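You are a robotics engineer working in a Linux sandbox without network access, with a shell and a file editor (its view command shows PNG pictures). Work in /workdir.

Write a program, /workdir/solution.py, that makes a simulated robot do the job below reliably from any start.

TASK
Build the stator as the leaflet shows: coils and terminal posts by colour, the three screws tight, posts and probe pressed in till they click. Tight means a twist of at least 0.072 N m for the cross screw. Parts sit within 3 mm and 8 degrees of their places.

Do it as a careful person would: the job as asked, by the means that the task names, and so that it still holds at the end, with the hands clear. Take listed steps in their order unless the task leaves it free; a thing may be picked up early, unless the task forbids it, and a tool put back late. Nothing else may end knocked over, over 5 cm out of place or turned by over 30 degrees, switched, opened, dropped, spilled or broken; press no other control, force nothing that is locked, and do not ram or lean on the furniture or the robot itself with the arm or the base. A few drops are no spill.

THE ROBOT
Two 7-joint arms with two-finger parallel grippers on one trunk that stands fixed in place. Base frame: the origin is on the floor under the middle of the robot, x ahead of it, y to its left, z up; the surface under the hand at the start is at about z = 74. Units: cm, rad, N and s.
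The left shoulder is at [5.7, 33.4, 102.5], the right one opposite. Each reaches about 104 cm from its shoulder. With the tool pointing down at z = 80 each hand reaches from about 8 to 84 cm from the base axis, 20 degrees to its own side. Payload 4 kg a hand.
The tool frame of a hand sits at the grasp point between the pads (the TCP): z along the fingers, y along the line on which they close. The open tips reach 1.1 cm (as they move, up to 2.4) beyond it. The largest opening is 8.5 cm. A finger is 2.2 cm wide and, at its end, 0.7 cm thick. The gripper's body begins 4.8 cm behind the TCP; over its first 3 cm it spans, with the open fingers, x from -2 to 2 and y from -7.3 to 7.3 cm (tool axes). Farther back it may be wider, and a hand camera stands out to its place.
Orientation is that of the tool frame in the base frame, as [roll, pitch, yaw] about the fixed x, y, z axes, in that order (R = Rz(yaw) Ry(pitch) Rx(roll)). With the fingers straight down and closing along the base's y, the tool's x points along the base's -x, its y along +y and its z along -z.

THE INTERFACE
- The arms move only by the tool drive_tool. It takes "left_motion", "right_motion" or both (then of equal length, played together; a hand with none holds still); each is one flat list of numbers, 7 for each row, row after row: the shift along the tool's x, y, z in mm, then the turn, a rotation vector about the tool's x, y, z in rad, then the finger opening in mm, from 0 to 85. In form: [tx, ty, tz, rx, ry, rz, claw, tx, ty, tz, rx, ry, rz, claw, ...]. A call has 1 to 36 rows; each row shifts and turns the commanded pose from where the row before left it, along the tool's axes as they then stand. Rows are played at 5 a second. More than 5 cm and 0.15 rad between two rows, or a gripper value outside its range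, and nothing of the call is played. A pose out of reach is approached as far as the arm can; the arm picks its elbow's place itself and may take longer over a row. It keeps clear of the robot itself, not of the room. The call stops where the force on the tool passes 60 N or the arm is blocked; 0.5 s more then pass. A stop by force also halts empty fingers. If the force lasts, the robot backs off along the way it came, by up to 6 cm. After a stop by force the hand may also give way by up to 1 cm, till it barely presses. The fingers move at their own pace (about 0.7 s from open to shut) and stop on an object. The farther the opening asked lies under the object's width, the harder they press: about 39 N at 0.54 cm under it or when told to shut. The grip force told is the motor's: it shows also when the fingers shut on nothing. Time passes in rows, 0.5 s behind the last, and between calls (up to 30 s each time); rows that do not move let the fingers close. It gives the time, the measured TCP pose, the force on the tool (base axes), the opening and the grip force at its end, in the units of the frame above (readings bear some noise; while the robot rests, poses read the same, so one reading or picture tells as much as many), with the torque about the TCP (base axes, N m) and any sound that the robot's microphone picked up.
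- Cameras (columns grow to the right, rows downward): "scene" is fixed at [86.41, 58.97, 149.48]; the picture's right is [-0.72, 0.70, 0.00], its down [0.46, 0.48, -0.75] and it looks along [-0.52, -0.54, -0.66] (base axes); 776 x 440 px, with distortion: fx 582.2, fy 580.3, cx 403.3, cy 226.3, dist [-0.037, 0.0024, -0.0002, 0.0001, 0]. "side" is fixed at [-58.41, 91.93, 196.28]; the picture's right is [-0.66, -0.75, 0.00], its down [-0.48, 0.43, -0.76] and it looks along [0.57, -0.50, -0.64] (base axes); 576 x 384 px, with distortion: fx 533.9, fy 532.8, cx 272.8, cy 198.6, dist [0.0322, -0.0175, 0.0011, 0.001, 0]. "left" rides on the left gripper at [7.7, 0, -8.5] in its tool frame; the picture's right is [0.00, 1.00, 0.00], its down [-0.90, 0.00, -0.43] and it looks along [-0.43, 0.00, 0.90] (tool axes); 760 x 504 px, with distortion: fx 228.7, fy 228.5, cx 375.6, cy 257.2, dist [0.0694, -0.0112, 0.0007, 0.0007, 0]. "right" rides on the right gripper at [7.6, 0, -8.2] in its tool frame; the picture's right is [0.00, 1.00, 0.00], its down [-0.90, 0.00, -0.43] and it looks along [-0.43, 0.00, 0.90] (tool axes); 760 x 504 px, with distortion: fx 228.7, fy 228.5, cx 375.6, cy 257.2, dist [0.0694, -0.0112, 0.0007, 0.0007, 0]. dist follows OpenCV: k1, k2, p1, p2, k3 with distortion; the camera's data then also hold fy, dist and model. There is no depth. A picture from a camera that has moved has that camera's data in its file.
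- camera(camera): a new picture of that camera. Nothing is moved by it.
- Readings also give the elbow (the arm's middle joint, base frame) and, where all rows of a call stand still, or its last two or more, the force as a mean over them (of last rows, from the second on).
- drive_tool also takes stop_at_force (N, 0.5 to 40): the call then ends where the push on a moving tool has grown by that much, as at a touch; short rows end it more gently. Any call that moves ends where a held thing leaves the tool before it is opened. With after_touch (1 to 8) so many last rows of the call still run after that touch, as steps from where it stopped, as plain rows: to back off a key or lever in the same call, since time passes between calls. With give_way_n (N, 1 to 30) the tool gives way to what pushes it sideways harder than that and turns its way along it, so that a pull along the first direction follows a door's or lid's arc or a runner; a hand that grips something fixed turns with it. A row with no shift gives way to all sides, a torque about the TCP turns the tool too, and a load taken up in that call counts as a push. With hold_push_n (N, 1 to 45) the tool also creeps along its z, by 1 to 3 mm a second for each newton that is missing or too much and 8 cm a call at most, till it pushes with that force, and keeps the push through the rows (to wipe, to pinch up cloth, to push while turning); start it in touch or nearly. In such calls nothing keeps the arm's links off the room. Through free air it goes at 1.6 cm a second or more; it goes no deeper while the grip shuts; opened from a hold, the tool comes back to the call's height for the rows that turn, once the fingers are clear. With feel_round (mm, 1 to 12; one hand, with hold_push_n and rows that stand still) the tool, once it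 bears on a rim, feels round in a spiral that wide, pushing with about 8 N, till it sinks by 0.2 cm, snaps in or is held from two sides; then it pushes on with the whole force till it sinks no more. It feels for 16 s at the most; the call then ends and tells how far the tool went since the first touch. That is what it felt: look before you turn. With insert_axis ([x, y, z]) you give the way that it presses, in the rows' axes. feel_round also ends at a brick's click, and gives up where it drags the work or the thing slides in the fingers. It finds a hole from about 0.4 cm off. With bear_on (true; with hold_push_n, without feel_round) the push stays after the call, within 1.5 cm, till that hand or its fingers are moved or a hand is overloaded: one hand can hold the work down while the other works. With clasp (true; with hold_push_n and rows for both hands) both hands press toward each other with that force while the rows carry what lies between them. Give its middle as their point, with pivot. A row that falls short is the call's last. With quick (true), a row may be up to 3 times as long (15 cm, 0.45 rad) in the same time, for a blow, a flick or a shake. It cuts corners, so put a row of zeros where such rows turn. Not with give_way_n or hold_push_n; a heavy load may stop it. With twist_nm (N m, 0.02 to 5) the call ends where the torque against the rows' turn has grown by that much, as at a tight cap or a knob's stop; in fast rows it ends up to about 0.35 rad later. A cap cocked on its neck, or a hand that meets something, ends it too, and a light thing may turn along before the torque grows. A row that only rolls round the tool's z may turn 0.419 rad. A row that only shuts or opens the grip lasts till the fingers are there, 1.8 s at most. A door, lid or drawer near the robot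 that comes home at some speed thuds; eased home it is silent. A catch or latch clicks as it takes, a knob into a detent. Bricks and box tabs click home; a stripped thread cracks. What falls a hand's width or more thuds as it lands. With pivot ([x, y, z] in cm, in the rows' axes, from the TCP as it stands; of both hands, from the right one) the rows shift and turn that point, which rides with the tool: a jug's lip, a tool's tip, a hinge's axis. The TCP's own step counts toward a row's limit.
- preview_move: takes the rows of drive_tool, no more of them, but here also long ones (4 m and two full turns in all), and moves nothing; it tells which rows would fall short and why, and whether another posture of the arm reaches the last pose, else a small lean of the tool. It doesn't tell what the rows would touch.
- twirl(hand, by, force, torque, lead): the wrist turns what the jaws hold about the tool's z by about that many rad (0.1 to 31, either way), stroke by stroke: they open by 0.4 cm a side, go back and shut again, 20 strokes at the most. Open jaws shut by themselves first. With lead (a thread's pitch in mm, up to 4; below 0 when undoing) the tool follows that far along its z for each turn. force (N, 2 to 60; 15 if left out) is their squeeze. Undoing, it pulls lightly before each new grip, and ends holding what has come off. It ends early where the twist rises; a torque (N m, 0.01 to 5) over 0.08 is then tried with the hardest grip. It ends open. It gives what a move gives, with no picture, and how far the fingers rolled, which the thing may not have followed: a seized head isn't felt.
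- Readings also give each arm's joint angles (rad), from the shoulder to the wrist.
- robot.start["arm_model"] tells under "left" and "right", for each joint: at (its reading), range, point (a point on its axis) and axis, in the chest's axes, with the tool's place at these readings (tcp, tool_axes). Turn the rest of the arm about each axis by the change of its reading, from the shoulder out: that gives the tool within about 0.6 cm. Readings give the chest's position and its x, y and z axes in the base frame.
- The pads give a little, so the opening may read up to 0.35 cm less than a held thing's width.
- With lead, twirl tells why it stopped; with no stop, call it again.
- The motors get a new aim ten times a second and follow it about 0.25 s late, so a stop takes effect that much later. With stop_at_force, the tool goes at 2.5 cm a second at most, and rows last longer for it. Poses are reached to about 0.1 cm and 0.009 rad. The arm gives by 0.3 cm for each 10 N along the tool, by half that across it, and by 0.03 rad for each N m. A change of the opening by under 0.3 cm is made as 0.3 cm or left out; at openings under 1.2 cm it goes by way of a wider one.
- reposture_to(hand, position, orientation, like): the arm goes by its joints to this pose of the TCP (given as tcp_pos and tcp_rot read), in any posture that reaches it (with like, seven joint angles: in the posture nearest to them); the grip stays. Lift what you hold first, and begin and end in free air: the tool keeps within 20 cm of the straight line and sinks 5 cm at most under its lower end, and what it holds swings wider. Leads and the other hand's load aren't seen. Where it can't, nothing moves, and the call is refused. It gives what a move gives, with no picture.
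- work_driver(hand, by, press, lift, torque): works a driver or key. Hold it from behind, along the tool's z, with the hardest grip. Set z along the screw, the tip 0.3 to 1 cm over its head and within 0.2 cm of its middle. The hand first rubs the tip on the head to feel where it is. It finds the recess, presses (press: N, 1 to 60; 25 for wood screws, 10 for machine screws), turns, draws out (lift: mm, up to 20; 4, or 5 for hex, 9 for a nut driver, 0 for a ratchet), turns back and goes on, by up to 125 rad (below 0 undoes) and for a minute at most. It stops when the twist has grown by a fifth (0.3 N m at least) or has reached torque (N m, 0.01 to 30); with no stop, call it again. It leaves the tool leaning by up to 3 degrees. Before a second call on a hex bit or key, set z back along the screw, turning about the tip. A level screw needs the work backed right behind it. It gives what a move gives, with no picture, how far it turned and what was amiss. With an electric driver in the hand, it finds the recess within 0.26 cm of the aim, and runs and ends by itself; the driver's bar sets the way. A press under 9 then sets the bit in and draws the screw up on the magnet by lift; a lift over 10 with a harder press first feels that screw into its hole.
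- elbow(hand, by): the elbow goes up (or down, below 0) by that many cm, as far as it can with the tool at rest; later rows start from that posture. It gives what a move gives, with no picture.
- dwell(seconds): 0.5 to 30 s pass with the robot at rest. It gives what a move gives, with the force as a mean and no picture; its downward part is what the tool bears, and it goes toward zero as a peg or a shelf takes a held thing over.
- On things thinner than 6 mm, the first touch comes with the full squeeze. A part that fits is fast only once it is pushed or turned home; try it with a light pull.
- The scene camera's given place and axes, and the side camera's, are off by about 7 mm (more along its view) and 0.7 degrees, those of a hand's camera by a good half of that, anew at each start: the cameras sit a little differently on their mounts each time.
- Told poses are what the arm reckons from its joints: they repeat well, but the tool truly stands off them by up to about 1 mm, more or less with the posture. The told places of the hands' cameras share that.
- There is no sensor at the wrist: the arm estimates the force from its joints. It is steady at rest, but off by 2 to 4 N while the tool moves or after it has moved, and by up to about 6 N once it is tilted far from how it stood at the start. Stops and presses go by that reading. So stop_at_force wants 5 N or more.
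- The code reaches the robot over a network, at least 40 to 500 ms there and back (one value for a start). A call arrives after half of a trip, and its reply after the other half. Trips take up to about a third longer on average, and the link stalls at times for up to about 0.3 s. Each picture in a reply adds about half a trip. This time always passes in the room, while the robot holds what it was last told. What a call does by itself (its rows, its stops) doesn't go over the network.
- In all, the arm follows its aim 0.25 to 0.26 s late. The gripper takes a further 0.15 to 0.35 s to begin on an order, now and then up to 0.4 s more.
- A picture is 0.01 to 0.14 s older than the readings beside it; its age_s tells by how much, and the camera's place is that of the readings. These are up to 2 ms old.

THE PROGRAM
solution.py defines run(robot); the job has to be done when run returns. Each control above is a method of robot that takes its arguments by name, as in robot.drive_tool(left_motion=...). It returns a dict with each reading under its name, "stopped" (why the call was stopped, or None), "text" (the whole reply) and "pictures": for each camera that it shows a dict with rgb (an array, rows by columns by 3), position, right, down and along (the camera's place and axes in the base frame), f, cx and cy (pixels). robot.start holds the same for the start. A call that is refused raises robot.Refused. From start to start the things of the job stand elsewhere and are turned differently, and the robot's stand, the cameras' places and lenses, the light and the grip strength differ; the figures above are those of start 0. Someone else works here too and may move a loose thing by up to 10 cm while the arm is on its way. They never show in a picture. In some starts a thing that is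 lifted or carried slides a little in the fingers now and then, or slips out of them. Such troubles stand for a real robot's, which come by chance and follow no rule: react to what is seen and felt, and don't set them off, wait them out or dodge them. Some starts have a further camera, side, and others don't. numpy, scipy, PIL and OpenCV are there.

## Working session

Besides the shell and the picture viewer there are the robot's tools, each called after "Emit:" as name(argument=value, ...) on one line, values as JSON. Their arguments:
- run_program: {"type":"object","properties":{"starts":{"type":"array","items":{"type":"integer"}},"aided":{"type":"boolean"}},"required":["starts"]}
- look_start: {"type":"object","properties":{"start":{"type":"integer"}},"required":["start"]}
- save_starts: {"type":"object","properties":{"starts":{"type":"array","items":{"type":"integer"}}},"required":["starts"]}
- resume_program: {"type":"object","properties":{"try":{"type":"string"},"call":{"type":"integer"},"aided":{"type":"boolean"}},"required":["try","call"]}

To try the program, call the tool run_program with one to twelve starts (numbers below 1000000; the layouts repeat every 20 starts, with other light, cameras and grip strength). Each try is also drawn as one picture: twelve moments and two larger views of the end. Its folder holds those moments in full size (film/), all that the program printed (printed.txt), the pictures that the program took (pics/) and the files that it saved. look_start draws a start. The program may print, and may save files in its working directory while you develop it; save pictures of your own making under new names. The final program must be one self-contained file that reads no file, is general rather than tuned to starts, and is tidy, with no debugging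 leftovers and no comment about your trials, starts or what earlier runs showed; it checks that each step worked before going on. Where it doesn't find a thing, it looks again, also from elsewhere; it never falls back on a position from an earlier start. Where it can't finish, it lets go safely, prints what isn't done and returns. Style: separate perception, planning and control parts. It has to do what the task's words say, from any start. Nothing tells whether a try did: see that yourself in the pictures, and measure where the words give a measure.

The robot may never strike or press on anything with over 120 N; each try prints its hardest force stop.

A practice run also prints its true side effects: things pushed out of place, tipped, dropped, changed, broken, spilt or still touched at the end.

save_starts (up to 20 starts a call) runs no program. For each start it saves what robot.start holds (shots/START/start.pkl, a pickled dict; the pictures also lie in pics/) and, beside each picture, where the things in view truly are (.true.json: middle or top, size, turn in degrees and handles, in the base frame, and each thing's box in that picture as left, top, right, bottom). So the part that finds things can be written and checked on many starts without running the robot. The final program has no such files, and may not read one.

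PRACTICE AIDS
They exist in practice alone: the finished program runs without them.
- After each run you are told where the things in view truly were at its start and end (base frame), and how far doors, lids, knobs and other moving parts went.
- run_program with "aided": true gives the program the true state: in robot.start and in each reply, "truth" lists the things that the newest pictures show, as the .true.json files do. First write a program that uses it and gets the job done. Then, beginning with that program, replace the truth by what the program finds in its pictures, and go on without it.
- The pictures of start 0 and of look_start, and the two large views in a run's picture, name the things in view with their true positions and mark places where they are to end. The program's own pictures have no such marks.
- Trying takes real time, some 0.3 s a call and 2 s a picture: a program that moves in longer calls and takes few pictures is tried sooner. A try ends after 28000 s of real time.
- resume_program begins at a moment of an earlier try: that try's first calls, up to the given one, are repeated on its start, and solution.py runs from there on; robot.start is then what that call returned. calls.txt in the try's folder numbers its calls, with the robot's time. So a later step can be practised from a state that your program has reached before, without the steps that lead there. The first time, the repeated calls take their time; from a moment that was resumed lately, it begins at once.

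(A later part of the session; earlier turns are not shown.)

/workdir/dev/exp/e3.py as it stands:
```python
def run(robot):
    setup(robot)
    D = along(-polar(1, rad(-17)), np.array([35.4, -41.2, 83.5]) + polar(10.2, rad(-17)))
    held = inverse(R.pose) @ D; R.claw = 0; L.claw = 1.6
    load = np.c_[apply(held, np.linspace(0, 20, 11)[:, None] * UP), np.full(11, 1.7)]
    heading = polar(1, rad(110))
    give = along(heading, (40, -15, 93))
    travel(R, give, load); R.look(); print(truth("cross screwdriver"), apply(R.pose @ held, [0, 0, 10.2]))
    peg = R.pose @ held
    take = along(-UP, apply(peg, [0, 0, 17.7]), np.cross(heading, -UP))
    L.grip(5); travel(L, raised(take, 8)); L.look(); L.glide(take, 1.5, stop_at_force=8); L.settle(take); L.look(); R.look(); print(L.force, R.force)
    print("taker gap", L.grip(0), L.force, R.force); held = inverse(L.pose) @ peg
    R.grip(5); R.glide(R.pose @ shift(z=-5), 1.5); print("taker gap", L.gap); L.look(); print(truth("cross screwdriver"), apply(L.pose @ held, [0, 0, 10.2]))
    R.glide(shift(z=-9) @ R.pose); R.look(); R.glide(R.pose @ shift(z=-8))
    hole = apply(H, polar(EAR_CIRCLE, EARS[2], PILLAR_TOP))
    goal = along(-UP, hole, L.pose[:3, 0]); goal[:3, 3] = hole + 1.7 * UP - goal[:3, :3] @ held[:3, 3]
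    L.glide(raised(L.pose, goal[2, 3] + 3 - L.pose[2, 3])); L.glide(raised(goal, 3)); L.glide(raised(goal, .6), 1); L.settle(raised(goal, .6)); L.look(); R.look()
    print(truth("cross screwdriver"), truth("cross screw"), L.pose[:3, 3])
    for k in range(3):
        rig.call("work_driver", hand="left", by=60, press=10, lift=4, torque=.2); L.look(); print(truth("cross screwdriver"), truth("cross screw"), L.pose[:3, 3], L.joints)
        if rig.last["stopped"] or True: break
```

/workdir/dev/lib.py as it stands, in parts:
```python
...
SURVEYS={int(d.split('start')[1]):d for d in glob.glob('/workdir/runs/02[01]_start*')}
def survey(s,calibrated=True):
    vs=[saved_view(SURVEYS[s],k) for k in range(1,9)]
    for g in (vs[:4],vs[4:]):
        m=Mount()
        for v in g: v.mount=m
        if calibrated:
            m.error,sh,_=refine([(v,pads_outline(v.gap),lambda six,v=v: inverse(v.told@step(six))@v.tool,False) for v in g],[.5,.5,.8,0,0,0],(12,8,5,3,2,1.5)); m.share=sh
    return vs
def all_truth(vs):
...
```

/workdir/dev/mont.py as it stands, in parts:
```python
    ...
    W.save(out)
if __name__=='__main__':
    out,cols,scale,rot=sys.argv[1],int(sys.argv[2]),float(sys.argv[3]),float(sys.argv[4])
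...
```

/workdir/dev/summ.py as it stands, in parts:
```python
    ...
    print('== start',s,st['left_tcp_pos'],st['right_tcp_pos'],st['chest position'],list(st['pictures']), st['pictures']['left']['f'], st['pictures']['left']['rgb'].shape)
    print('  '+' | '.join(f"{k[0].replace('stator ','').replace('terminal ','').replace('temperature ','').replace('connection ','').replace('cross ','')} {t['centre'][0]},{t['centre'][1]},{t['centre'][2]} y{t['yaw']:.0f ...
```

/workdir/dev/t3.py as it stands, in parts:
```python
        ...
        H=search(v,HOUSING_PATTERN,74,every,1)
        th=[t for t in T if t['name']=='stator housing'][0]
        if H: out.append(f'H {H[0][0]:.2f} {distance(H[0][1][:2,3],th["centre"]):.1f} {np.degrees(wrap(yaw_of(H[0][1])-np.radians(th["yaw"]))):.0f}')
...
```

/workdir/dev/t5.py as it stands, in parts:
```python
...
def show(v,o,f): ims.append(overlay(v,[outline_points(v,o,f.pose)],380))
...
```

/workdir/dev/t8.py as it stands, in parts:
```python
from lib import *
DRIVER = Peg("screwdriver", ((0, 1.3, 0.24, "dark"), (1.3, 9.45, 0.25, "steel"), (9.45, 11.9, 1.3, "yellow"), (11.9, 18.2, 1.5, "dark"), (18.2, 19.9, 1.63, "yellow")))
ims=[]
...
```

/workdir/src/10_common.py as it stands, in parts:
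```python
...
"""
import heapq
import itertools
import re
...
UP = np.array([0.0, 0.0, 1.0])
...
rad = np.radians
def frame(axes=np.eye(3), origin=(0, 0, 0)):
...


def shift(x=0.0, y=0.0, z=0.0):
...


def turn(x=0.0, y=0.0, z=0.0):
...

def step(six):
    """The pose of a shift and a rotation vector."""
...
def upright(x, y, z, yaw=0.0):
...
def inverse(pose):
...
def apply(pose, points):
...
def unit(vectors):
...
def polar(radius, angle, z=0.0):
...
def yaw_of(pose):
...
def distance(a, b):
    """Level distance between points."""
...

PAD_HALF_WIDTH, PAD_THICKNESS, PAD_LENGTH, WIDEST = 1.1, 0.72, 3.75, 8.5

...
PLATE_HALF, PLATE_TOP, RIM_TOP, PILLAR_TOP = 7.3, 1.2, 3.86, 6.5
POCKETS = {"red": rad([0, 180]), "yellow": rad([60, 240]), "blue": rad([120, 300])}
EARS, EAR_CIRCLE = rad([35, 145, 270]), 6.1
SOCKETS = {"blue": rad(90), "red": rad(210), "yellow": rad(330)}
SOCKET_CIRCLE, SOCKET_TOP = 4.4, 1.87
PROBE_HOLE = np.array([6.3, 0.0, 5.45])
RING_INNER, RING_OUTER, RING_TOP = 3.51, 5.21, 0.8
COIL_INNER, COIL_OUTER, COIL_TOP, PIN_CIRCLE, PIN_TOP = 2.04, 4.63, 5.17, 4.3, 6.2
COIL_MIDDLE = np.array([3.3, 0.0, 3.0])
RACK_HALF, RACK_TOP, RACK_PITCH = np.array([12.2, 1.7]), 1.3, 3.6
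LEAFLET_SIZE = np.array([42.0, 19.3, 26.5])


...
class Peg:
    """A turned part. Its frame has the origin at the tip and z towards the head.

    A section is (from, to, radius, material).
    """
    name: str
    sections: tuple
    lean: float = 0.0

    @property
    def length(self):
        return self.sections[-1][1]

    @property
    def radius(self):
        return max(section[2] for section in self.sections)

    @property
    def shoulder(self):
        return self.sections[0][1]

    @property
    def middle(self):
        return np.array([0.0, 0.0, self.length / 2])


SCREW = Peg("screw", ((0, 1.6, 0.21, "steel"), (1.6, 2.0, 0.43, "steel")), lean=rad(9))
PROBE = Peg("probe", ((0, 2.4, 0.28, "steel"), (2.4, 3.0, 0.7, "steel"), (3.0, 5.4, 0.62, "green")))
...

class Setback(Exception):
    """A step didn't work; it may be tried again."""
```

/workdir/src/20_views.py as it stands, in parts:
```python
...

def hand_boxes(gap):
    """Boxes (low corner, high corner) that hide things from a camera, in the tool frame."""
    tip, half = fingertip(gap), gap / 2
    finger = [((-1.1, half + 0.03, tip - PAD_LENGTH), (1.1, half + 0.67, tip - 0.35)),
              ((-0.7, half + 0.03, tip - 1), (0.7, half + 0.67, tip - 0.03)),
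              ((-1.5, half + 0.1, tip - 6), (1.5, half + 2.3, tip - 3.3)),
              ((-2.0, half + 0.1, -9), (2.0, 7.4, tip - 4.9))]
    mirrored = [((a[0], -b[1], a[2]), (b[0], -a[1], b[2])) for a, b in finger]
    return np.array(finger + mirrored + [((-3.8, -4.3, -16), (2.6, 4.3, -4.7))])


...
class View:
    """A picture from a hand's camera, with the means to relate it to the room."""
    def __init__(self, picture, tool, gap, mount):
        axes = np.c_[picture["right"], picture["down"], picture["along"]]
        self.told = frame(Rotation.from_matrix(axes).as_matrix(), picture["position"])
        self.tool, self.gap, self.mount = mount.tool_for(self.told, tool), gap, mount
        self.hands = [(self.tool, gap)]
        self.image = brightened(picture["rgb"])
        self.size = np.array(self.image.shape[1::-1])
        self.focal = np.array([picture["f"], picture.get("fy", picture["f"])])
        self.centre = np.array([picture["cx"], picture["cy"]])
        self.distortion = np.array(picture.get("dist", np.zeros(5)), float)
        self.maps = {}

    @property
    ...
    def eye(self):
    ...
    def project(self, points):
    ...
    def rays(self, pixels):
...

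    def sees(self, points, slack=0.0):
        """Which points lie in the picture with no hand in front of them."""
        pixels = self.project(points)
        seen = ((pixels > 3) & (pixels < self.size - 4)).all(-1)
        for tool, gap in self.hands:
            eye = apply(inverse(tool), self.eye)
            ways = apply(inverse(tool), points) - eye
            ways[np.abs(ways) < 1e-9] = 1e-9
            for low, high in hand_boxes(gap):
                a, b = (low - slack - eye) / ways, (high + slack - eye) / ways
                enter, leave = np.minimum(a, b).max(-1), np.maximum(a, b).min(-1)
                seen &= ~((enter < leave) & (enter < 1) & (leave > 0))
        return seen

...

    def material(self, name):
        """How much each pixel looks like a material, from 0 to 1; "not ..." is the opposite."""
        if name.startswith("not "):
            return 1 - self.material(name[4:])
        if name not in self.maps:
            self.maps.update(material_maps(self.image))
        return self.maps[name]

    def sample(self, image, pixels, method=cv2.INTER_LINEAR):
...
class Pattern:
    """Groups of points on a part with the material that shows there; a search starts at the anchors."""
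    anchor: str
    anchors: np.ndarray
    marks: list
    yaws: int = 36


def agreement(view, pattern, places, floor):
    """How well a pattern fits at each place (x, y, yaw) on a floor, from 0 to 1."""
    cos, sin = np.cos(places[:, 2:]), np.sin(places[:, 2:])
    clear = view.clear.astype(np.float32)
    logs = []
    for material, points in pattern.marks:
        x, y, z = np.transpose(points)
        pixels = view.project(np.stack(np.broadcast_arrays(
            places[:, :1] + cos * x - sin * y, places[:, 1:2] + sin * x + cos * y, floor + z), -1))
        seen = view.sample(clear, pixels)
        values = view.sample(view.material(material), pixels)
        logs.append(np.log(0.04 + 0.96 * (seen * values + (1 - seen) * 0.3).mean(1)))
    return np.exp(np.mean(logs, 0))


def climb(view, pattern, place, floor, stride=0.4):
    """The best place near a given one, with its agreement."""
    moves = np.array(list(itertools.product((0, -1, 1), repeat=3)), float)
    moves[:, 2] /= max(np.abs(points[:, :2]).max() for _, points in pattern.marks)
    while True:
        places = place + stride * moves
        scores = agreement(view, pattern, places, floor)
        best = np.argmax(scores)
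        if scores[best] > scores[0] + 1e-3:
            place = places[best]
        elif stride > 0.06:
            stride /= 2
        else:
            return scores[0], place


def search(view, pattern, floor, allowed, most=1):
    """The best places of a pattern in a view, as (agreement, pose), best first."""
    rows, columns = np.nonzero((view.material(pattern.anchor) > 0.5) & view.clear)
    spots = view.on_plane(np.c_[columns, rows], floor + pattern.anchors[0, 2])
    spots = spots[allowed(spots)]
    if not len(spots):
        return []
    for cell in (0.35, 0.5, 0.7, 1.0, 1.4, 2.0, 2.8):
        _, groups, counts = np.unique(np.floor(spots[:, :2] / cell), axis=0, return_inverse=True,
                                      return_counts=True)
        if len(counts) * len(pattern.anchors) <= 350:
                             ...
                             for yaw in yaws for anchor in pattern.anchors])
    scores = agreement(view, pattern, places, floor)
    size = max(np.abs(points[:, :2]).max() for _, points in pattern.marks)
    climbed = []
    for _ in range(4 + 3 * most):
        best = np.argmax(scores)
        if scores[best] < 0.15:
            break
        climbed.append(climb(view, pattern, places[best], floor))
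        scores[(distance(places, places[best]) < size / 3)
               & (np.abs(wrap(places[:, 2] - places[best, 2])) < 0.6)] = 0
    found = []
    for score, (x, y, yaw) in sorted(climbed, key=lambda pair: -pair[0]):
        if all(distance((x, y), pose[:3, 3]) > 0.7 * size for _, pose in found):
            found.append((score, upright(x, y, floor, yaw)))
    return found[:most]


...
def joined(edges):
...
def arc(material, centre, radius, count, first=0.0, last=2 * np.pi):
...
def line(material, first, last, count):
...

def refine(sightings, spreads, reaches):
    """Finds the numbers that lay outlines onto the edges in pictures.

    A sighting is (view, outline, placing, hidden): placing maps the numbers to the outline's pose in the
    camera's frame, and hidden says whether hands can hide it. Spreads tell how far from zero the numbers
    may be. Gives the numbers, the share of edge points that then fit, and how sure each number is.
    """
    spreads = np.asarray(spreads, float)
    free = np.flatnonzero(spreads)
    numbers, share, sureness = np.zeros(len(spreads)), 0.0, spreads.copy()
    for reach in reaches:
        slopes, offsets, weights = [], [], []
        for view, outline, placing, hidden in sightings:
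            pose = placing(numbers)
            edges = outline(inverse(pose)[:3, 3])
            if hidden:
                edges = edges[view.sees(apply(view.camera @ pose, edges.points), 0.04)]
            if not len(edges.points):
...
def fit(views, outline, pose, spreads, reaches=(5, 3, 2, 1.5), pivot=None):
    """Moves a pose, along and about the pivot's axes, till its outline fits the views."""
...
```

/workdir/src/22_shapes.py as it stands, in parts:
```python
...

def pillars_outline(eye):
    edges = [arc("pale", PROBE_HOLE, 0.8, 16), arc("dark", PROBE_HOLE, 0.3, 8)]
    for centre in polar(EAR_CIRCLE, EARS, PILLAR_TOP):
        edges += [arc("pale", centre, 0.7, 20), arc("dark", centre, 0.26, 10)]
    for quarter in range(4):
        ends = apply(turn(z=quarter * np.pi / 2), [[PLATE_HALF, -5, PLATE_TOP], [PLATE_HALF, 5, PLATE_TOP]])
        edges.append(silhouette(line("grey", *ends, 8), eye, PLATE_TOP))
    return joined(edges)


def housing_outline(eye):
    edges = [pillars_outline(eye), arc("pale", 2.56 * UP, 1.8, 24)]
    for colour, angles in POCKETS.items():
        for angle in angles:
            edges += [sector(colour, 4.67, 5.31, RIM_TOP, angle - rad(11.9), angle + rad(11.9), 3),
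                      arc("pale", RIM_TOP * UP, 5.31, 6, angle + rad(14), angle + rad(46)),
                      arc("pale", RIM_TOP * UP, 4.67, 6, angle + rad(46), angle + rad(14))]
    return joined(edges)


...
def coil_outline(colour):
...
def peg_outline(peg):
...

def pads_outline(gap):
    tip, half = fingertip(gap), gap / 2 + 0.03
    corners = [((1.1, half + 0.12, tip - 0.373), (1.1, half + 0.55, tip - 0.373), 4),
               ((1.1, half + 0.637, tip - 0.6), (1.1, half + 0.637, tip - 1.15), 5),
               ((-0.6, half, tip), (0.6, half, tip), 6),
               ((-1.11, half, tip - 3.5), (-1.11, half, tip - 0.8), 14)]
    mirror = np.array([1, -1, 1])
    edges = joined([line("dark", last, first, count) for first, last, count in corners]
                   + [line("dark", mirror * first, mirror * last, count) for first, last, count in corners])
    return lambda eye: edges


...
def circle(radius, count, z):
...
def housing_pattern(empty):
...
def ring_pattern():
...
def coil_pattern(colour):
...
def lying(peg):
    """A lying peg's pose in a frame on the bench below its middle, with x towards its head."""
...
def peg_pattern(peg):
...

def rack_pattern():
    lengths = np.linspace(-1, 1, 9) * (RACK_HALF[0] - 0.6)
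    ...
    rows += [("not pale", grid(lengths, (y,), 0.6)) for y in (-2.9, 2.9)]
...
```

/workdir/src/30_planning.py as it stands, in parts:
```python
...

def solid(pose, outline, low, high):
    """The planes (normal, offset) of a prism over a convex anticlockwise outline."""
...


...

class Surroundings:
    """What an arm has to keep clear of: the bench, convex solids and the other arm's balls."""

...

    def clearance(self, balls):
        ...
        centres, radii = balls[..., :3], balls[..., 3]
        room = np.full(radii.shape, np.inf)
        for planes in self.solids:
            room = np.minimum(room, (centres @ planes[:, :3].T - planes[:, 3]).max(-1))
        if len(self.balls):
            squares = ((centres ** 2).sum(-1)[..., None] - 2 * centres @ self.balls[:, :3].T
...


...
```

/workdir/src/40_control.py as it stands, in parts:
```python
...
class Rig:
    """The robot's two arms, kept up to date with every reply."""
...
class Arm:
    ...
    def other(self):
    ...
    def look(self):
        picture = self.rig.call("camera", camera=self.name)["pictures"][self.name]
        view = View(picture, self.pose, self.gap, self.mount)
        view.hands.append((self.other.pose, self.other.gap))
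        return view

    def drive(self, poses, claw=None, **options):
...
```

View /workdir/tmp/a.png

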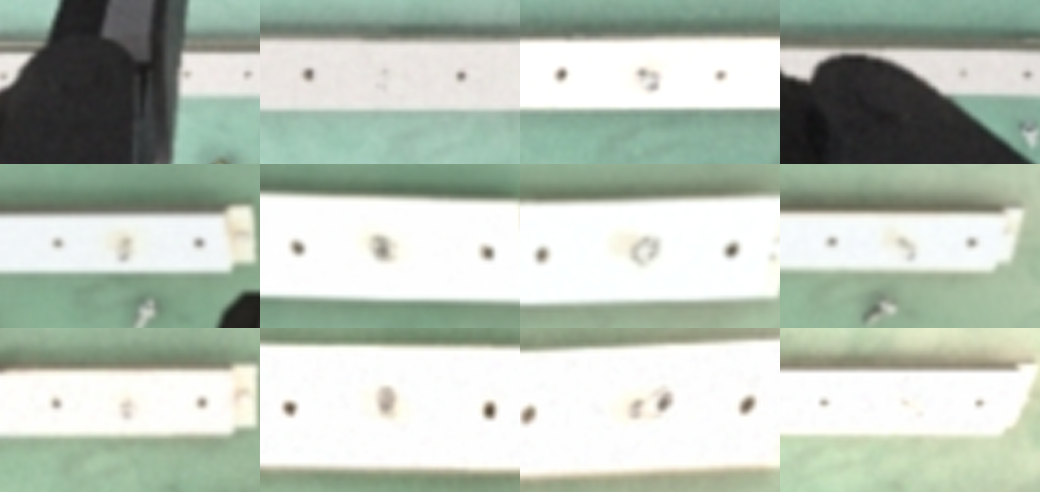

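```bash
cd /workdir
python - <<'E'
p='src/10_common.py'; s=open(p).read()
s=s.replace("import heapq\n","import copy\nimport heapq\n")
s=s.replace('''RACK_HALF, RACK_TOP, RACK_PITCH = np.array([12.2, 1.7]), 1.3, 3.6
LEAFLET_SIZE = np.array([42.0, 19.3, 26.5])
''','''COIL_WIDTH, COIL_GRIP = 2.77, 3.75
RACK_LENGTH, RACK_WIDTH, RACK_TOP, RACK_FLOOR = 24.7, 3.4, 1.3, 0.4
RACK_HOLES = np.array([(3.6 * k, 0, RACK_TOP) for k in range(-3, 4)])
LEAFLET_WIDTH, LEAFLET_FOOT, LEAFLET_TOP = 42.0, np.array([-9.6, 0, 0]), np.array([5.4, 0, 26.5])
BENCH = 74.0
''')
s=s.replace('''PAD_HALF_WIDTH, PAD_THICKNESS''','''def solid(outline, low, high):
    """The planes (normal, offset) of an upright prism over a convex anticlockwise outline."""
    outline = np.asarray(outline, float)[:, :2]
    sides = np.roll(outline, -1, 0) - outline
    normals = unit(np.c_[sides[:, 1], -sides[:, 0], np.zeros(len(sides))])
    return np.c_[np.r_[normals, [-UP, UP]], np.r_[(normals[:, :2] * outline).sum(1), -low, high]]


def box(low, high):
    return solid([high[:2], (low[0], high[1]), low[:2], (high[0], low[1])], low[2], high[2])


def drum(centre, radius, low, high):
    return solid(centre + polar(1.02 * radius, np.arange(12) * np.pi / 6), low, high)


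def placed(pose, solids):
    turned = [planes[:, :3] @ pose[:3, :3].T for planes in solids]
    return [np.c_[normals, planes[:, 3] + normals @ pose[:3, 3]] for normals, planes in zip(turned, solids)]


def room_from(solids, points):
    """About how far each point lies outside the nearest solid."""
    room = np.full(np.shape(points)[:-1], np.inf)
    for planes in solids:
        room = np.minimum(room, (points @ planes[:, :3].T - planes[:, 3]).max(-1))
    return room


def crosses(solids, eye, points, slack=0.0):
    """Which lines from the eye to the points pass through a solid."""
    ways = np.asarray(points, float) - eye
    crossed = np.zeros(ways.shape[:-1], bool)
    for planes in solids:
        rates = ways @ planes[:, :3].T
        times = (planes[:, 3] + slack - planes[:, :3] @ eye) / np.where(np.abs(rates) < 1e-9, 1e-9, rates)
        entering = rates <= -1e-9
        crossed |= np.where(entering, times, 0).max(-1) < np.where(entering, 1, times).min(-1).clip(max=1)
    return crossed


PAD_HALF_WIDTH, PAD_THICKNESS''')
s=s.replace('''    A section is (from, to, radius, material).
    """
    name: str
    sections: tuple
    lean: float = 0.0
''','''    A section is (from, to, radius, material). Waist is where a hand grips it crosswise, and neck is
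    how far the fingertips reach down when a hand takes it by the head. It lies tilted by lean.
    """
    name: str
    sections: tuple
    waist: float
    neck: float
    lean: float = 0.0
''')
a=s.index("SCREW = Peg("); b=s.index("class Setback")
s=s[:a].rstrip()+'''

    def width(self, first, last):
        """The greatest diameter between two heights."""
        return 2 * max(radius for low, high, radius, _ in self.sections if low < last and high > first)


SCREW = Peg("screw", ((0, 1.6, 0.21, "steel"), (1.6, 2.0, 0.43, "steel")), -0.15, 1.5, rad(9))
PROBE = Peg("probe", ((0, 2.4, 0.28, "steel"), (2.4, 3.0, 0.7, "steel"), (3.0, 5.4, 0.62, "green")), 1.05, 4.4)
POSTS = {colour: Peg(colour + " post", ((0, 0.9, 0.25, "brass"), (0.9, 2.5, 0.7, colour),
                                        (2.5, 2.75, 0.45, "brass"), (2.75, 3.4, 0.25, "brass")), -0.33, 1.35)
         for colour in SOCKETS}
DRIVER = Peg("screwdriver", ((0, 1.3, 0.24, "dark"), (1.3, 9.45, 0.25, "steel"), (9.45, 11.9, 1.3, "yellow"),
                             (11.9, 13.6, 1.4, "dark"), (13.6, 18.2, 1.6, "dark"), (18.2, 19.6, 1.6, "yellow")),
             12.4, 14.8)


'''+s[b:]
open(p,'w').write(s)

p='src/20_views.py'; s=open(p).read()
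s=s.replace('''def hand_boxes(gap):
    """Boxes (low corner, high corner) that hide things from a camera, in the tool frame."""''','''def hand_solids(gap):
    """The parts of a hand that hide things from a camera, in the tool frame."""''')
s=s.replace("    return np.array(finger + mirrored + [((-3.8, -4.3, -16), (2.6, 4.3, -4.7))])","    return [box(*corners) for corners in finger + mirrored + [((-3.8, -4.3, -16), (2.6, 4.3, -4.7))]]")
s=s.replace("        self.hands = [(self.tool, gap)]\n","        self.screens = placed(self.tool, hand_solids(gap))\n")
a=s.index("    def sees(self"); b=s.index("    def material(self")
s=s[:a]+'''    def behind(self, solids):
        """The same view, with more things in the way."""
        view = copy.copy(self)
        view.screens, view.mask = self.screens + list(solids), None
        return view

    def sees(self, points, slack=0.0):
        """Which points lie in the picture with nothing in front of them."""
        pixels = self.project(points)
        return ((pixels > 3) & (pixels < self.size - 4)).all(-1) & ~crosses(self.screens, self.eye, points, slack)

    @property
    def clear(self):
        """Which pixels look past all that is in the way."""
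        if self.mask is None:
            grid = np.stack(np.meshgrid(*(np.arange(1.5, n, 4) for n in self.size)), -1)
            hidden = crosses(self.screens, self.eye, self.eye + 90 * self.rays(grid), 0.08)
            self.mask = cv2.resize(1 - hidden.astype(np.float32), tuple(self.size), interpolation=cv2.INTER_NEAREST)
        return self.mask

'''+s[b:]
s=s.replace("        self.maps = {}\n","        self.maps, self.mask = {}, None\n")
a=s.index("def agreement("); b=s.index("def search(")
s=s[:a]+'''def agreement(views, pattern, places, floor):
    """How well a pattern fits at each place (x, y, yaw) on a floor, from 0 to 1."""
    cos, sin = np.cos(places[:, 2:]), np.sin(places[:, 2:])
    logs = []
    for material, points in pattern.marks:
        x, y, z = np.transpose(points)
        spots = np.stack(np.broadcast_arrays(
            places[:, :1] + cos * x - sin * y, places[:, 1:2] + sin * x + cos * y, floor + z), -1)
        seen = matched = 0
        for view in views:
            pixels = view.project(spots)
            clear = view.sample(view.clear, pixels) * ((pixels > 0) & (pixels < view.size)).all(-1)
            seen, matched = seen + clear, matched + clear * view.sample(view.material(material), pixels)
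        values = (matched + 0.3 * np.maximum(1 - seen, 0)) / np.maximum(seen, 1)
        logs.append(np.log(0.04 + 0.96 * values.mean(1)))
    return np.exp(np.mean(logs, 0))


def climb(views, pattern, place, floor, stride=0.4):
    """The best place near a given one, with its agreement."""
    moves = np.array(list(itertools.product((0, -1, 1), repeat=3)), float)
    moves[:, 2] /= pattern.size
    while True:
        places = place + stride * moves
        scores = agreement(views, pattern, places, floor)
        best = np.argmax(scores)
        if scores[best] > scores[0] + 1e-3:
            place = places[best]
        elif stride > 0.06:
            stride /= 2
        else:
            return scores[0], place


'''+s[b:]
s=s.replace('''    yaws: int = 36
''','''    yaws: int = 36

    @property
    def size(self):
        return max(np.abs(points[:, :2]).max() for _, points in self.marks)
''')
s=s.replace("(view.material(pattern.anchor) > 0.5) & view.clear)","view.material(pattern.anchor) * view.clear > 0.5)")
s=s.replace('''    scores = agreement(view, pattern, places, floor)
    size = max(np.abs(points[:, :2]).max() for _, points in pattern.marks)
''','''    scores = agreement([view], pattern, places, floor)
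''').replace("climb(view, pattern, places[best], floor)","climb([view], pattern, places[best], floor)").replace("< size / 3","< pattern.size / 3").replace("> 0.7 * size","> 0.7 * pattern.size")
s=s.replace("def refine(sightings, spreads, reaches):","def refine(sightings, spreads, reaches, first=0.0):").replace("numbers, share, sureness = np.zeros(len(spreads)), 0.0","numbers, share, sureness = np.zeros(len(spreads)) + first, 0.0")
s=s.replace("    may be. Gives the numbers, the share","    may be, and first where to begin. Gives the numbers, the share").replace(" of edge points that then fit, and how sure each number is."," of edge points that then fit, and\n    how sure each number is.")
open(p,'w').write(s)

p='src/22_shapes.py'; s=open(p).read()
a=s.index("def rack_pattern")
s=s[:a]+'''def standing_pattern(peg):
    """Only for coloured pegs: a screw can't be told from the white rack."""
    low, high, radius, colour = max(peg.sections, key=lambda section: section[3] not in ("steel", "brass"))
    body = np.concatenate([circle(radius / 2, 4, RACK_FLOOR + low + t * (high - low)) for t in (0.3, 0.6)])
    return Pattern(colour, body[:1], [(colour, body)])


def driver_pattern():
    def strip(heights, sides):
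        return apply(lying(DRIVER), [(0, y, z) for z in heights for y in sides])

    marks = [("yellow", strip((10.2, 11.2), (-0.7, 0, 0.7))), ("dark", strip((13.2, 15, 17), (-0.9, 0, 0.9))),
             ("yellow", strip((19.0,), (-0.9, 0, 0.9))), ("bench", strip((1, 4, 7), (-1.0, 1.0))),
             ("not dark", strip((10.7, 15), (-2.6, 2.6))), ("not bench", strip((0.7, 3, 5, 7), (0,)))]
    return Pattern("yellow", marks[0][1].mean(0)[None], marks, 60)


def rack_pattern():
    lengths = np.linspace(-1, 1, 9) * (RACK_LENGTH / 2 - 0.6)
    marks = [("pale", grid(half, (-1.1, 1.1), RACK_TOP)) for half in (lengths[:2], lengths[2:7], lengths[7:])]
    marks += [("bench", grid(lengths, (y,), 0.6)) for y in (-2.9, 2.9)]
    marks += [("not pale", grid((x,), (-1, 0, 1), 0.6)) for x in (-14.6, 14.6)]
    return Pattern("pale", np.array([[0, 0, RACK_TOP]]), marks, 60)


def on_leaflet(ups, sides):
    """Points on the leaflet's face: a share of the way up, and a share of the way to either side."""
    return np.array([LEAFLET_FOOT + up * (LEAFLET_TOP - LEAFLET_FOOT) + [0, side * LEAFLET_WIDTH / 2, 0]
                     for up in ups for side in sides])


def leaflet_pattern():
    across = np.linspace(-0.9, 0.9, 7)
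    marks = [("pale", on_leaflet((0.04,), across)), ("bench", on_leaflet((0,), across) - [1.3, 0, 0])]
    for side in (-1, 1):
        marks += [("pale", on_leaflet((0.05, 0.2, 0.4), (0.94 * side,))),
                  ("bench", on_leaflet((0.02, 0.06), (1.08 * side,)))]
    return Pattern("pale", marks[0][1], marks)
'''
s=s.replace('''def pads_outline(gap):''','''def rack_outline(eye):
    corners = np.array([(1, 1, 0), (-1, 1, 0), (-1, -1, 0), (1, -1, 0)]) * [RACK_LENGTH / 2, RACK_WIDTH / 2, 0]
    corners[:, 2] = RACK_TOP
    sides = [line("pale", corners[k], corners[k + 1], 16) for k in (0, 2)]
    return joined(sides + [arc("dark", hole, 0.22, 8) for hole in RACK_HOLES])


def leaflet_outline(eye):
    corners = on_leaflet((0, 0.5), (1, -1))[[2, 0, 1, 3]]
    return joined([line("grey", corners[k], corners[k + 1], count) for k, count in enumerate((8, 20, 8))])


def pads_outline(gap):''')
s=s.replace('''def pillars_outline(eye):
    edges = [arc("pale", PROBE_HOLE, 0.8, 16), arc("dark", PROBE_HOLE, 0.3, 8)]
    for centre in polar(EAR_CIRCLE, EARS, PILLAR_TOP):
        edges += [arc("pale", centre, 0.7, 20), arc("dark", centre, 0.26, 10)]
''','''def plate_outline(eye):
    """What shows of the housing at every stage."""
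    edges = [arc("pale", PROBE_HOLE, 0.8, 16), arc("dark", PROBE_HOLE, 0.3, 8)]
''')
s=s.replace('''def housing_outline(eye):
    edges = [pillars_outline(eye), arc("pale", 2.56 * UP, 1.8, 24)]
''','''def housing_outline(eye):
    edges = [plate_outline(eye), arc("pale", 2.56 * UP, 1.8, 24)]
    for centre in polar(EAR_CIRCLE, EARS, PILLAR_TOP):
        edges += [arc("pale", centre, 0.7, 20), arc("dark", centre, 0.26, 10)]
''')
open(p,'w').write(s)

p='src/30_planning.py'; s=open(p).read()
a=s.index("def solid(pose"); b=s.index("class Surroundings")
s=s[:a]+s[b:]
s=s.replace('''        room = np.full(radii.shape, np.inf)
        for planes in self.solids:
            room = np.minimum(room, (centres @ planes[:, :3].T - planes[:, 3]).max(-1))
''','''        room = room_from(self.solids, centres)
''')
open(p,'w').write(s)
E
cat > src/24_scene.py <<'E'


@dataclass(eq=False)
class Kind:
    """A sort of thing: how many there are, how it looks and what room it takes, in its own frame.

    Rest is its pose in the frame of its pattern, which lies on the bench. Balls cover it when carried.
    """
    name: str
    count: int
    pattern: Pattern
    outline: object
    solids: list
    balls: np.ndarray = None
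    middle: tuple = (0, 0, 0)
    rest: np.ndarray = None
    peg: Peg = None


def coil_kind(colour):
    fan = rad(np.linspace(-27, 27, 4))
    outline = np.r_[polar(COIL_OUTER + 0.05, fan), polar(COIL_INNER, fan[[3, 0]])]
    return Kind(colour + " coil", 2, coil_pattern(colour), coil_outline(colour),
                [solid(outline, 0, COIL_TOP), drum(polar(PIN_CIRCLE, 0), 0.15, 0, PIN_TOP)],
                np.array([(3.4, y, z, 1.5) for y in (-0.8, 0.8) for z in (1.2, 4.0)]), COIL_MIDDLE, np.eye(4))


def ring_kind():
    solids = [drum(0, RING_OUTER, 0, RING_TOP)] + [drum(ear, 0.8, 0, RING_TOP) for ear in polar(EAR_CIRCLE, EARS)]
    solids += [drum(polar(SOCKET_CIRCLE, angle), 0.76, 0, SOCKET_TOP) for angle in SOCKETS.values()]
    return Kind("ring", 1, ring_pattern(), ring_outline, solids,
                np.c_[circle(5.8, 12, 0.9), np.full(12, 1.1)], rest=np.eye(4))


def peg_kind(peg, count=1, pattern=None):
    balls = [(0, 0, z, radius) for low, high, radius, _ in peg.sections
             for z in np.linspace(low, high, int(high - low) // 2 + 3)[1:-1]]
    return Kind(peg.name, count, pattern or peg_pattern(peg), peg_outline(peg),
                [drum(0, radius, low, high) for low, high, radius, _ in peg.sections],
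                np.array(balls), peg.middle, lying(peg), peg)


HOUSING = Kind("housing", 1, housing_pattern(True), housing_outline,
               [box((-PLATE_HALF, -PLATE_HALF, 0), (PLATE_HALF, PLATE_HALF, PLATE_TOP)), drum(0, 5.3, 0, RIM_TOP),
                drum(PROBE_HOLE, 0.8, 0, PROBE_HOLE[2])]
               + [drum(ear, 0.7, 0, PILLAR_TOP) for ear in polar(EAR_CIRCLE, EARS)], rest=np.eye(4))
RACK = Kind("rack", 1, rack_pattern(), rack_outline,
            [box((-RACK_LENGTH / 2, -RACK_WIDTH / 2, 0), (RACK_LENGTH / 2, RACK_WIDTH / 2, RACK_TOP)),
             box((-13.9, -RACK_WIDTH / 2, 0), (13.9, RACK_WIDTH / 2, 0.6))], rest=np.eye(4))
LEAFLET = Kind("leaflet", 1, leaflet_pattern(), leaflet_outline,
               placed(turn(x=np.pi / 2), [solid([(-9.9, 0), (9.9, 0), (5.9, 26.8), (5.2, 26.8)], -21.2, 21.2)]))
COILS = {colour: coil_kind(colour) for colour in POCKETS}
RING = ring_kind()
SCREWS = peg_kind(SCREW, 3)
SCREWDRIVER = peg_kind(DRIVER, pattern=driver_pattern())
TERMINALS = {colour: peg_kind(peg) for colour, peg in POSTS.items()}
SENSOR = peg_kind(PROBE)
BIG_TO_SMALL = [HOUSING, RACK, RING, SCREWDRIVER, *COILS.values(), SENSOR, *TERMINALS.values(), SCREWS]


@dataclass(eq=False)
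class Thing:
    """A thing that was seen: how well it matched, from how far, and in how many views."""
    kind: Kind
    pose: np.ndarray
    score: float = 1.0
    range: float = 0.0
    views: int = 1

    @property
    def middle(self):
        return apply(self.pose, self.kind.middle)

    @property
    def solids(self):
        return placed(self.pose, self.kind.solids)

    @property
    def stands(self):
        return self.pose[2, 2] > 0.8


def settled(view, kind, pose, reaches=(5, 3, 2, 1.5)):
    """Fits a thing that rests on the bench to a view."""
    return fit([view], kind.outline, pose, [0.4, 0.4, 0.04, 0, 0, 0.12], reaches, shift(*apply(pose, kind.middle)))


def calibrate_by_pads(views):
    """Finds where a hand's camera sits from where the finger pads show."""
    sightings = [(view, pads_outline(view.gap), lambda six, v=view: inverse(v.told @ step(six)) @ v.tool, False)
                 for view in views]
    tries = [refine(sightings, [0.6, 0.6, 1.0, 0, 0, 0], (8, 5, 3, 2, 1.5), (x, y, z, 0, 0, 0))
             for x, y, z in itertools.product((0, -0.45, 0.45), (-0.25, 0.25), (0, -1, 1))]
    views[0].mount.error = max(tries, key=lambda result: result[1])[0]


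def calibrate_by_housing(views, housing):
    """Finds how a hand's camera sits and where the housing is, from views at several yaws."""
    mount, sightings = views[0].mount, []
    for view in views:
        def seen(numbers, view=view):
            return inverse(view.told @ step(numbers[:6]))

        sightings += [(view, housing_outline, lambda n, seen=seen: seen(n) @ housing @ step(n[6:]), True),
                      (view, pads_outline(view.gap), lambda n, seen=seen, v=view: seen(n) @ v.tool, False)]
    spreads = [0.6, 0.6, 1.0, 0.01, 0.01, 0.01, 0.5, 0.5, 0.5, 0.003, 0.003, 0.05]
    numbers, share, _ = refine(sightings, spreads, (6, 4, 3, 2, 2, 1.5, 1.5), np.r_[mount.error, np.zeros(6)])
    if share < 0.45:
        raise Setback("the housing doesn't look as it should")
    mount.error = numbers[:6]
    pose = housing @ step(numbers[6:])
    return upright(*pose[:3, 3], yaw_of(pose))


class Scene:
    """What is known of the bench: the loose things, and what has been fitted into the housing."""

    CELLS = np.stack(np.meshgrid(np.arange(10.0, 105), np.arange(-85.0, 86), indexing="ij"), -1)

    def __init__(self):
        self.bench = BENCH
        self.things, self.fitted, self.carried = [], [], []
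        self.bare = np.zeros(self.CELLS.shape[:2], bool)

    def wanted(self, kind):
        """How many of a kind must still lie about."""
        return kind.count - sum(thing.kind is kind for thing in self.fitted + self.carried)

    def loose(self, kind):
        """The likeliest things of a kind, as many as are wanted at most."""
        things = [thing for thing in self.things if thing.kind is kind]
        return sorted(things, key=lambda thing: -thing.score - 0.04 * min(thing.views, 4))[:self.wanted(kind)]

    def missing(self, kinds):
        return [kind for kind in kinds if len(self.loose(kind)) < self.wanted(kind)]

    @property
    def housing(self):
        return self.loose(HOUSING)[0]

    def seated(self):
        """The fitted parts, in the base frame."""
        return [Thing(part.kind, self.housing.pose @ part.pose) for part in self.fitted]

    def solids(self, without=None, kinds=(LEAFLET, *BIG_TO_SMALL)):
        things = [thing for kind in kinds for thing in self.loose(kind) if thing is not without]
        return [planes for thing in things + self.seated() for planes in thing.solids]

    def beyond(self):
        """Room to keep out of on either side of the bench, where other work may stand."""
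        sides = self.CELLS[0, self.bare.sum(0) > 15, 1]
        if not len(sides):
            return []
        top = self.bench + LEAFLET_TOP[2]
        return [box((20, -200, 0), (200, sides.min() - 12, top)), box((20, sides.max() + 12, 0), (200, 200, top))]

    def on_bench(self, spots, radius):
        """The share of bare bench around each spot."""
        cells = np.round(np.asarray(spots)[..., None, :2] + circle(radius, 12, 0)[:, :2] - self.CELLS[0, 0])
        inside = ((cells >= 0) & (cells < self.bare.shape)).all(-1)
        cells = np.clip(cells, 0, np.array(self.bare.shape) - 1).astype(int)
        return (self.bare[cells[..., 0], cells[..., 1]] & inside).mean(-1)

    def note_bench(self, view):
        spots = np.concatenate([self.CELLS, np.full(self.bare.shape + (1,), self.bench)], -1)
        self.bare |= view.sees(spots, 0.3) & (view.sample(view.material("bench"), view.project(spots)) > 0.6)

    def find_leaflet(self, views):
        places = np.array(list(itertools.product(np.arange(50, 112, 2.0), np.arange(-36, 37, 3.0),
                                                 rad(np.arange(-42, 43, 7.0)))))
        scores = agreement(views, LEAFLET.pattern, places, self.bench)
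        score, (x, y, yaw) = max((climb(views, LEAFLET.pattern, places[k], self.bench, 1.5)
                                  for k in np.argsort(-scores)[:6]), key=lambda pair: pair[0])
        if score > 0.5:
            pose = upright(x, y, self.bench, yaw)
            pose = fit(views, leaflet_outline, pose, [1, 1, 0, 0, 0, 0.05], (8, 5, 3, 2)).pose
            self.things = [thing for thing in self.things if thing.kind is not LEAFLET]
            self.things.append(Thing(LEAFLET, pose, score))

    def sight(self, view, kind, centre=None, within=np.inf):
        """The things of a kind that a view shows on the bench, but not on or behind bigger things."""
        bigger = BIG_TO_SMALL[:BIG_TO_SMALL.index(kind)] + [LEAFLET]
        if kind.peg is None or kind is SCREWDRIVER:
            bigger = [other for other in bigger if other is not RACK]
        others = self.solids(kinds=bigger) if kind is not HOUSING else []

        def allowed(spots):
            near = np.flatnonzero((distance(spots, view.eye) < 1.5 * (view.eye[2] - self.bench))
                                  & (distance(spots, spots if centre is None else centre) < within))
            near = near[self.on_bench(spots[near], 2 + kind.pattern.size / 2) > 0.2]
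            return near[~crosses(others, view.eye, spots[near], 0.15)]

        things = [Thing(kind, pose @ kind.rest, score)
                  for score, pose in search(view, kind.pattern, self.bench, allowed, self.wanted(kind) + 1)
                  if score > 0.55]
        if kind.peg and kind is not SCREWDRIVER:
            things += [thing for thing in self.in_rack(view, kind)
                       if centre is None or distance(thing.middle, centre) < within]
        for thing in things:
            thing.range = np.linalg.norm(thing.middle - view.eye)
        return things

    def in_rack(self, view, kind):
        """The pegs of a kind that stand in the rack. A screw shows by hiding its hole."""
        if not self.loose(RACK):
            return []
        holes = apply(self.loose(RACK)[0].pose, RACK_HOLES)
        ways = holes - view.eye
        seen = view.sees(holes, 0.5) & (np.linalg.norm(ways, axis=1) < np.minimum(50, -1.4 * ways[:, 2]))
        if kind is SCREWS:
            seen &= ~crosses(self.solids(kinds=(SENSOR, *TERMINALS.values())), view.eye, holes, 0.4)
            grey = view.image.min(2)
            dots = view.sample(grey, view.project(holes[:, None] + grid(*[np.linspace(-0.2, 0.2, 5)] * 2, 0)))
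            white = np.median(view.sample(grey, view.project(holes[:, None] + circle(1.1, 8, 0))), 1)
            depth = (1 - dots.min(1) / white) * np.linalg.norm(ways, axis=1)
            seen &= white > 140
            usual = np.percentile(depth[seen], 65) if seen.sum() >= 3 else 0
            scores = 0.9 - 0.55 * depth / usual if usual > 6 else np.zeros(len(holes))
        else:
            scores = agreement([view], standing_pattern(kind.peg), holes * [1, 1, 0], self.bench)
        return [Thing(kind, shift(*hole[:2], self.bench + RACK_FLOOR), score)
                for hole, score in zip(holes[seen], scores[seen]) if score > 0.55]

    def merge(self, new):
        """Adds a sighting; of two at one place, the nearer and better one counts."""
        for old in self.things:
            if old.kind is new.kind and distance(old.middle, new.middle) < 0.5 + 0.6 * new.kind.pattern.size:
                old.views += 1
                if new.score - 0.006 * new.range > old.score - 0.006 * old.range:
                    old.pose, old.score, old.range = new.pose, new.score, new.range
                return
        self.things.append(new)

    def take_in(self, views, kinds):
        """Looks for kinds of things in views."""
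        for view in views:
            self.note_bench(view)
        for kind in (kind for kind in BIG_TO_SMALL if kind in kinds and self.wanted(kind)):
            for view in views:
                for thing in self.sight(view, kind):
                    self.merge(thing)
            if kind in (HOUSING, RACK):
                for thing in self.loose(kind):
                    thing.pose = fit(views, kind.outline, thing.pose, [0.5, 0.5, 0, 0, 0, 0.05], (4, 3, 2)).pose
E
cat > dev/hooks.py <<'E'


import pickle as _pickle
np.set_printoptions(precision=2, suppress=True, linewidth=200)
_count = [0, 0, 0.0]
_log = open("log.txt", "w", buffering=1)
def note(*a): print(f"[{_count[1]} t={_count[2]:.0f} v{_count[0]}]", *a, file=_log)
_call = Rig.call
def _logged(self, control, **arguments):
    try:
        reply = _call(self, control, **arguments)
    except self.robot.Refused as e:
        note(f"   {control} REFUSED {e}", arguments.get("hand"), np.array(arguments.get("like", [])))
        raise
    _count[1] += 1; _count[2] = reply.get("clock") or _count[2]
    self.last = reply
    extra = [l for l in reply["text"].splitlines() if l.strip() and not re.match(r"(clock|left_|right_|chest|(left|right) joints allow)", l)]
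    extra = [l for l in extra if not reply["stopped"] or reply["stopped"] not in l]
    if control != "camera" and (reply["stopped"] or extra):
        note(f"   {control}: {str(reply['stopped']).split('; the commanded')[0]} | {' '.join(extra)[:420]}")
    return reply
Rig.call = _logged
_look = Arm.look
def _saving(self):
    view = _look(self)
    _count[0] += 1
    r = self.rig.last
    pic = dict(r["pictures"][self.name])
    pic["rgb"] = cv2.imencode(".png", pic["rgb"])[1]
    hands = [(view.tool, view.gap), (self.other.pose, self.other.gap)]
    _pickle.dump(dict(pic=pic, hands=hands, error=self.mount.error.copy(), truth=r.get("truth"), arm=self.name, joints=[a.joints for a in self.rig.arms], call=_count[1]), open(f"v{_count[0]:03d}.pkl", "wb"))
    return view
Arm.look = _saving
E
sed -i 's/v=View(pic,\*d\[.hands.\]\[0\],m);v.hands=d\[.hands.\];/v=View(pic,*d["hands"][0],m).behind(placed(d["hands"][1][0],hand_solids(d["hands"][1][1])));v.hands=d["hands"];/' dev/lib.py
python - <<'E'
p='/workdir/dev/lib.py'; s=open(p).read()
a=s.index("            m.error,sh,_=refine"); b=s.index("    return vs")
s=s[:a]+"            calibrate_by_pads(g[::2])\n"+s[b:]
open(p,'w').write(s)
p='/workdir/src/40_control.py'; s=open(p).read()
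s=s.replace('''        view = View(picture, self.pose, self.gap, self.mount)
        view.hands.append((self.other.pose, self.other.gap))
        return view
''','''        view = View(picture, self.pose, self.gap, self.mount)
        return view.behind(placed(self.other.pose, hand_solids(self.other.gap)))
''')
open(p,'w').write(s)
E
cat > dev/t9.py <<'E'
from lib import *
NAMES={'stator housing':'housing','connection ring':'ring','cross screw':'screw','cross screwdriver':'screwdriver','temperature probe':'probe','leaflet':'leaflet'}
def nm(t): return NAMES.get(t['name']) or t['name'].replace('stator ','').replace('terminal ','')
if __name__=='__main__':
  for s in (map(int,sys.argv[1:]) if sys.argv[1:] else sorted(SURVEYS)):
    t0=time.time();vs=survey(s);t1=time.time();S=Scene();S.find_leaflet(vs);t2=time.time();S.take_in(vs,BIG_TO_SMALL)
    T=all_truth(vs);out=[];worst=0;low=1;spare=0
    for k in [LEAFLET]+BIG_TO_SMALL:
        L=S.loose(k)
        if len(L)<k.count: out.append(f'MISSING {k.name}')
        spare=max([spare]+[t.score for t in S.things if t.kind is k and t not in L])
        for th in L:
            low=min(low,th.score)
            ts=[t for t in T if nm(t)==k.name]
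            if not ts: out.append(f'{k.name} {th.middle[:2].round(1)} {np.degrees(yaw_of(th.pose)):.0f} {th.score:.2f}'); continue
            d=min(distance(th.middle,t['centre']) for t in ts)
            if d>(1.3 if k is RING else .6): out.append(f'OFF {k.name} {d:.1f} at {th.middle[:2].round(1)} {th.score:.2f} n{th.views}')
    print(s,f'{t1-t0:.1f} {t2-t1:.1f} {time.time()-t2:.1f}s low {low:.2f} spare {spare:.2f}',' | '.join(out))
E
cd dev; python t9.py
```

```text
0 0.3 1.2 12.7s low 0.55 spare 0.96 rack [ 52.9 -27.7] 90 1.00 | OFF screwdriver 1.2 at [ 34.7 -40.4] 0.88 n3 | OFF blue coil 0.7 at [32.9 44. ] 0.98 n3 | OFF red post 56.6 at [34.8 22. ] 0.55 n1 | OFF yellow post 97.0 at [41.9 61.2] 0.94 n2
1 0.3 1.2 14.5s low 0.81 spare 0.97 rack [ 62.8 -23. ] 90 1.00 | OFF screwdriver 0.9 at [ 47.1 -27.8] 0.86 n5 | MISSING red post | OFF screw 10.6 at [ 56.6 -27.8] 0.95 n5
2 0.3 1.1 13.6s low 0.68 spare 0.98 rack [ 57.8 -18.4] 90 1.00 | OFF screwdriver 1.1 at [ 40.2 -31.1] 0.82 n4 | OFF yellow post 45.9 at [54.1 31.1] 0.93 n4 | OFF screw 30.0 at [ 43.6 -29.4] 0.97 n5
3 0.3 1.2 13.2s low 0.63 spare 0.98 MISSING housing | rack [ 57.8 -33. ] 90 1.00 | OFF screwdriver 0.9 at [ 42.3 -41.6] 0.90 n3 | OFF yellow coil 0.8 at [50.3 12.4] 0.99 n12 | OFF blue post 45.9 at [39.  12.8] 0.63 n1 | OFF red post 0.7 at [ 78.7 -25.9] 0.87 n3 | OFF yellow post 62.6 at [27.5  7. ] 0.95 n1 | OFF screw 23.1 at [ 49.8 -41.5] 0.96 n5
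4 0.3 1.1 15.0s low 0.68 spare 0.99 rack [ 48.  -23.1] 91 1.00 | OFF yellow coil 0.7 at [51. 13.] 0.99 n8 | OFF blue post 46.2 at [ 86.4 -56.5] 0.68 n1
5 0.3 1.1 14.8s low 0.67 spare 0.98 leaflet [92.3  7.9] 8 0.94 | rack [ 68.  -23.2] 90 0.97 | OFF yellow coil 1.0 at [73.3 15.8] 0.99 n6 | OFF yellow coil 0.6 at [49.2 25.5] 0.93 n15 | OFF probe 0.6 at [ 83.3 -32.9] 0.87 n2 | OFF red post 59.9 at [54.1 31. ] 0.67 n1 | OFF yellow post 32.6 at [ 42.9 -34.8] 0.96 n2 | OFF screw 33.0 at [ 51.7 -32.3] 0.91 n4
6 0.3 1.1 13.3s low 0.59 spare 0.98 leaflet [93.5 -4.2] -3 0.95 | rack [ 67.9 -23.1] 90 1.00 | OFF screwdriver 0.7 at [ 53.2 -33. ] 0.96 n5 | OFF blue post 47.2 at [ 57.9 -56.9] 0.63 n1 | OFF yellow post 30.3 at [ 53.1 -32.5] 0.99 n3 | OFF screw 19.7 at [ 61.5 -38. ] 0.94 n7
8 0.3 1.2 12.9s low 0.60 spare 1.00 rack [ 53.  -23.2] 90 1.00 | OFF screwdriver 1.0 at [ 34.4 -29.6] 0.86 n3 | OFF yellow coil 1.3 at [41.2 26.9] 0.99 n7 | OFF screw 14.8 at [ 42.6 -28.8] 0.95 n6
9 0.3 1.2 12.5s low 0.66 spare 0.98 rack [ 52.8 -23.1] 90 1.00 | OFF screwdriver 1.0 at [ 34.9 -28.7] 0.92 n3 | OFF blue coil 0.9 at [38.8 37. ] 0.89 n3 | OFF screw 26.2 at [ 40.4 -38.9] 1.00 n4
10 0.3 1.2 12.7s low 0.80 spare 0.96 rack [ 57.7 -28.1] 90 1.00 | OFF screwdriver 0.7 at [ 44.4 -36.8] 0.88 n5
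11 0.3 1.1 13.3s low 0.70 spare 0.96 rack [ 53.1 -33.2] 90 1.00 | OFF screwdriver 0.7 at [ 38.1 -45.3] 0.91 n2 | OFF yellow coil 0.7 at [47.3 18.3] 1.00 n7 | OFF screw 5.6 at [ 46.8 -44.2] 0.95 n4
12 0.3 1.2 13.2s low 0.67 spare 0.99 rack [ 62.9 -23.1] 90 1.00 | OFF screwdriver 1.0 at [ 44.1 -35.9] 0.91 n4 | MISSING red post | OFF screw 14.3 at [ 50.2 -35.7] 0.95 n6 | OFF screw 13.5 at [ 52.5 -35.9] 0.95 n4
13 0.3 1.2 15.1s low 0.71 spare 1.00 rack [ 47.9 -23.1] 90 1.00 | OFF screwdriver 1.0 at [ 29.7 -34.9] 0.81 n2 | OFF screw 16.6 at [ 46.9 -41.4] 1.00 n5
15 0.3 1.1 13.0s low 0.59 spare 0.97 rack [ 52.8 -23.2] 90 1.00 | OFF screwdriver 1.1 at [ 36.9 -34.4] 0.91 n3 | OFF yellow post 92.4 at [41.7 65.2] 0.95 n1
16 0.3 1.2 15.6s low 0.67 spare 0.95 rack [ 67.9 -28.1] 90 1.00 | OFF screwdriver 0.9 at [ 49.5 -40.7] 0.94 n4 | MISSING red coil | MISSING blue post
17 0.2 1.0 11.6s low 0.62 spare 0.99 rack [ 63.  -22.9] 90 1.00 | OFF screwdriver 0.9 at [ 49.5 -29.1] 0.88 n5 | OFF yellow coil 0.8 at [41.7  7.3] 0.87 n11 | OFF screw 13.3 at [ 58.1 -28.8] 0.96 n8 | OFF screw 17.7 at [ 53.  -29.4] 0.94 n3
18 0.3 1.0 12.5s low 0.82 spare 0.95 rack [ 62.9 -37.9] 90 1.00 | OFF screwdriver 1.0 at [ 46.  -45.4] 0.94 n4 | OFF blue post 1.0 at [ 57.  -37.9] 0.88 n4 | OFF yellow post 91.4 at [30.4 31. ] 0.96 n1 | OFF screw 0.8 at [ 70.7 -14.7] 0.97 n3
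19 0.3 1.1 10.6s low 0.63 spare 0.98 OFF leaflet 27.4 at [92.7 38.2] 0.63 n1 | rack [ 62.9 -22.9] -90 1.00 | OFF screwdriver 0.8 at [ 44.7 -35.2] 0.92 n4 | OFF blue post 55.6 at [45.9 31.1] 0.69 n1 | OFF red post 1.1 at [ 76.9 -15.5] 0.76 n3
```

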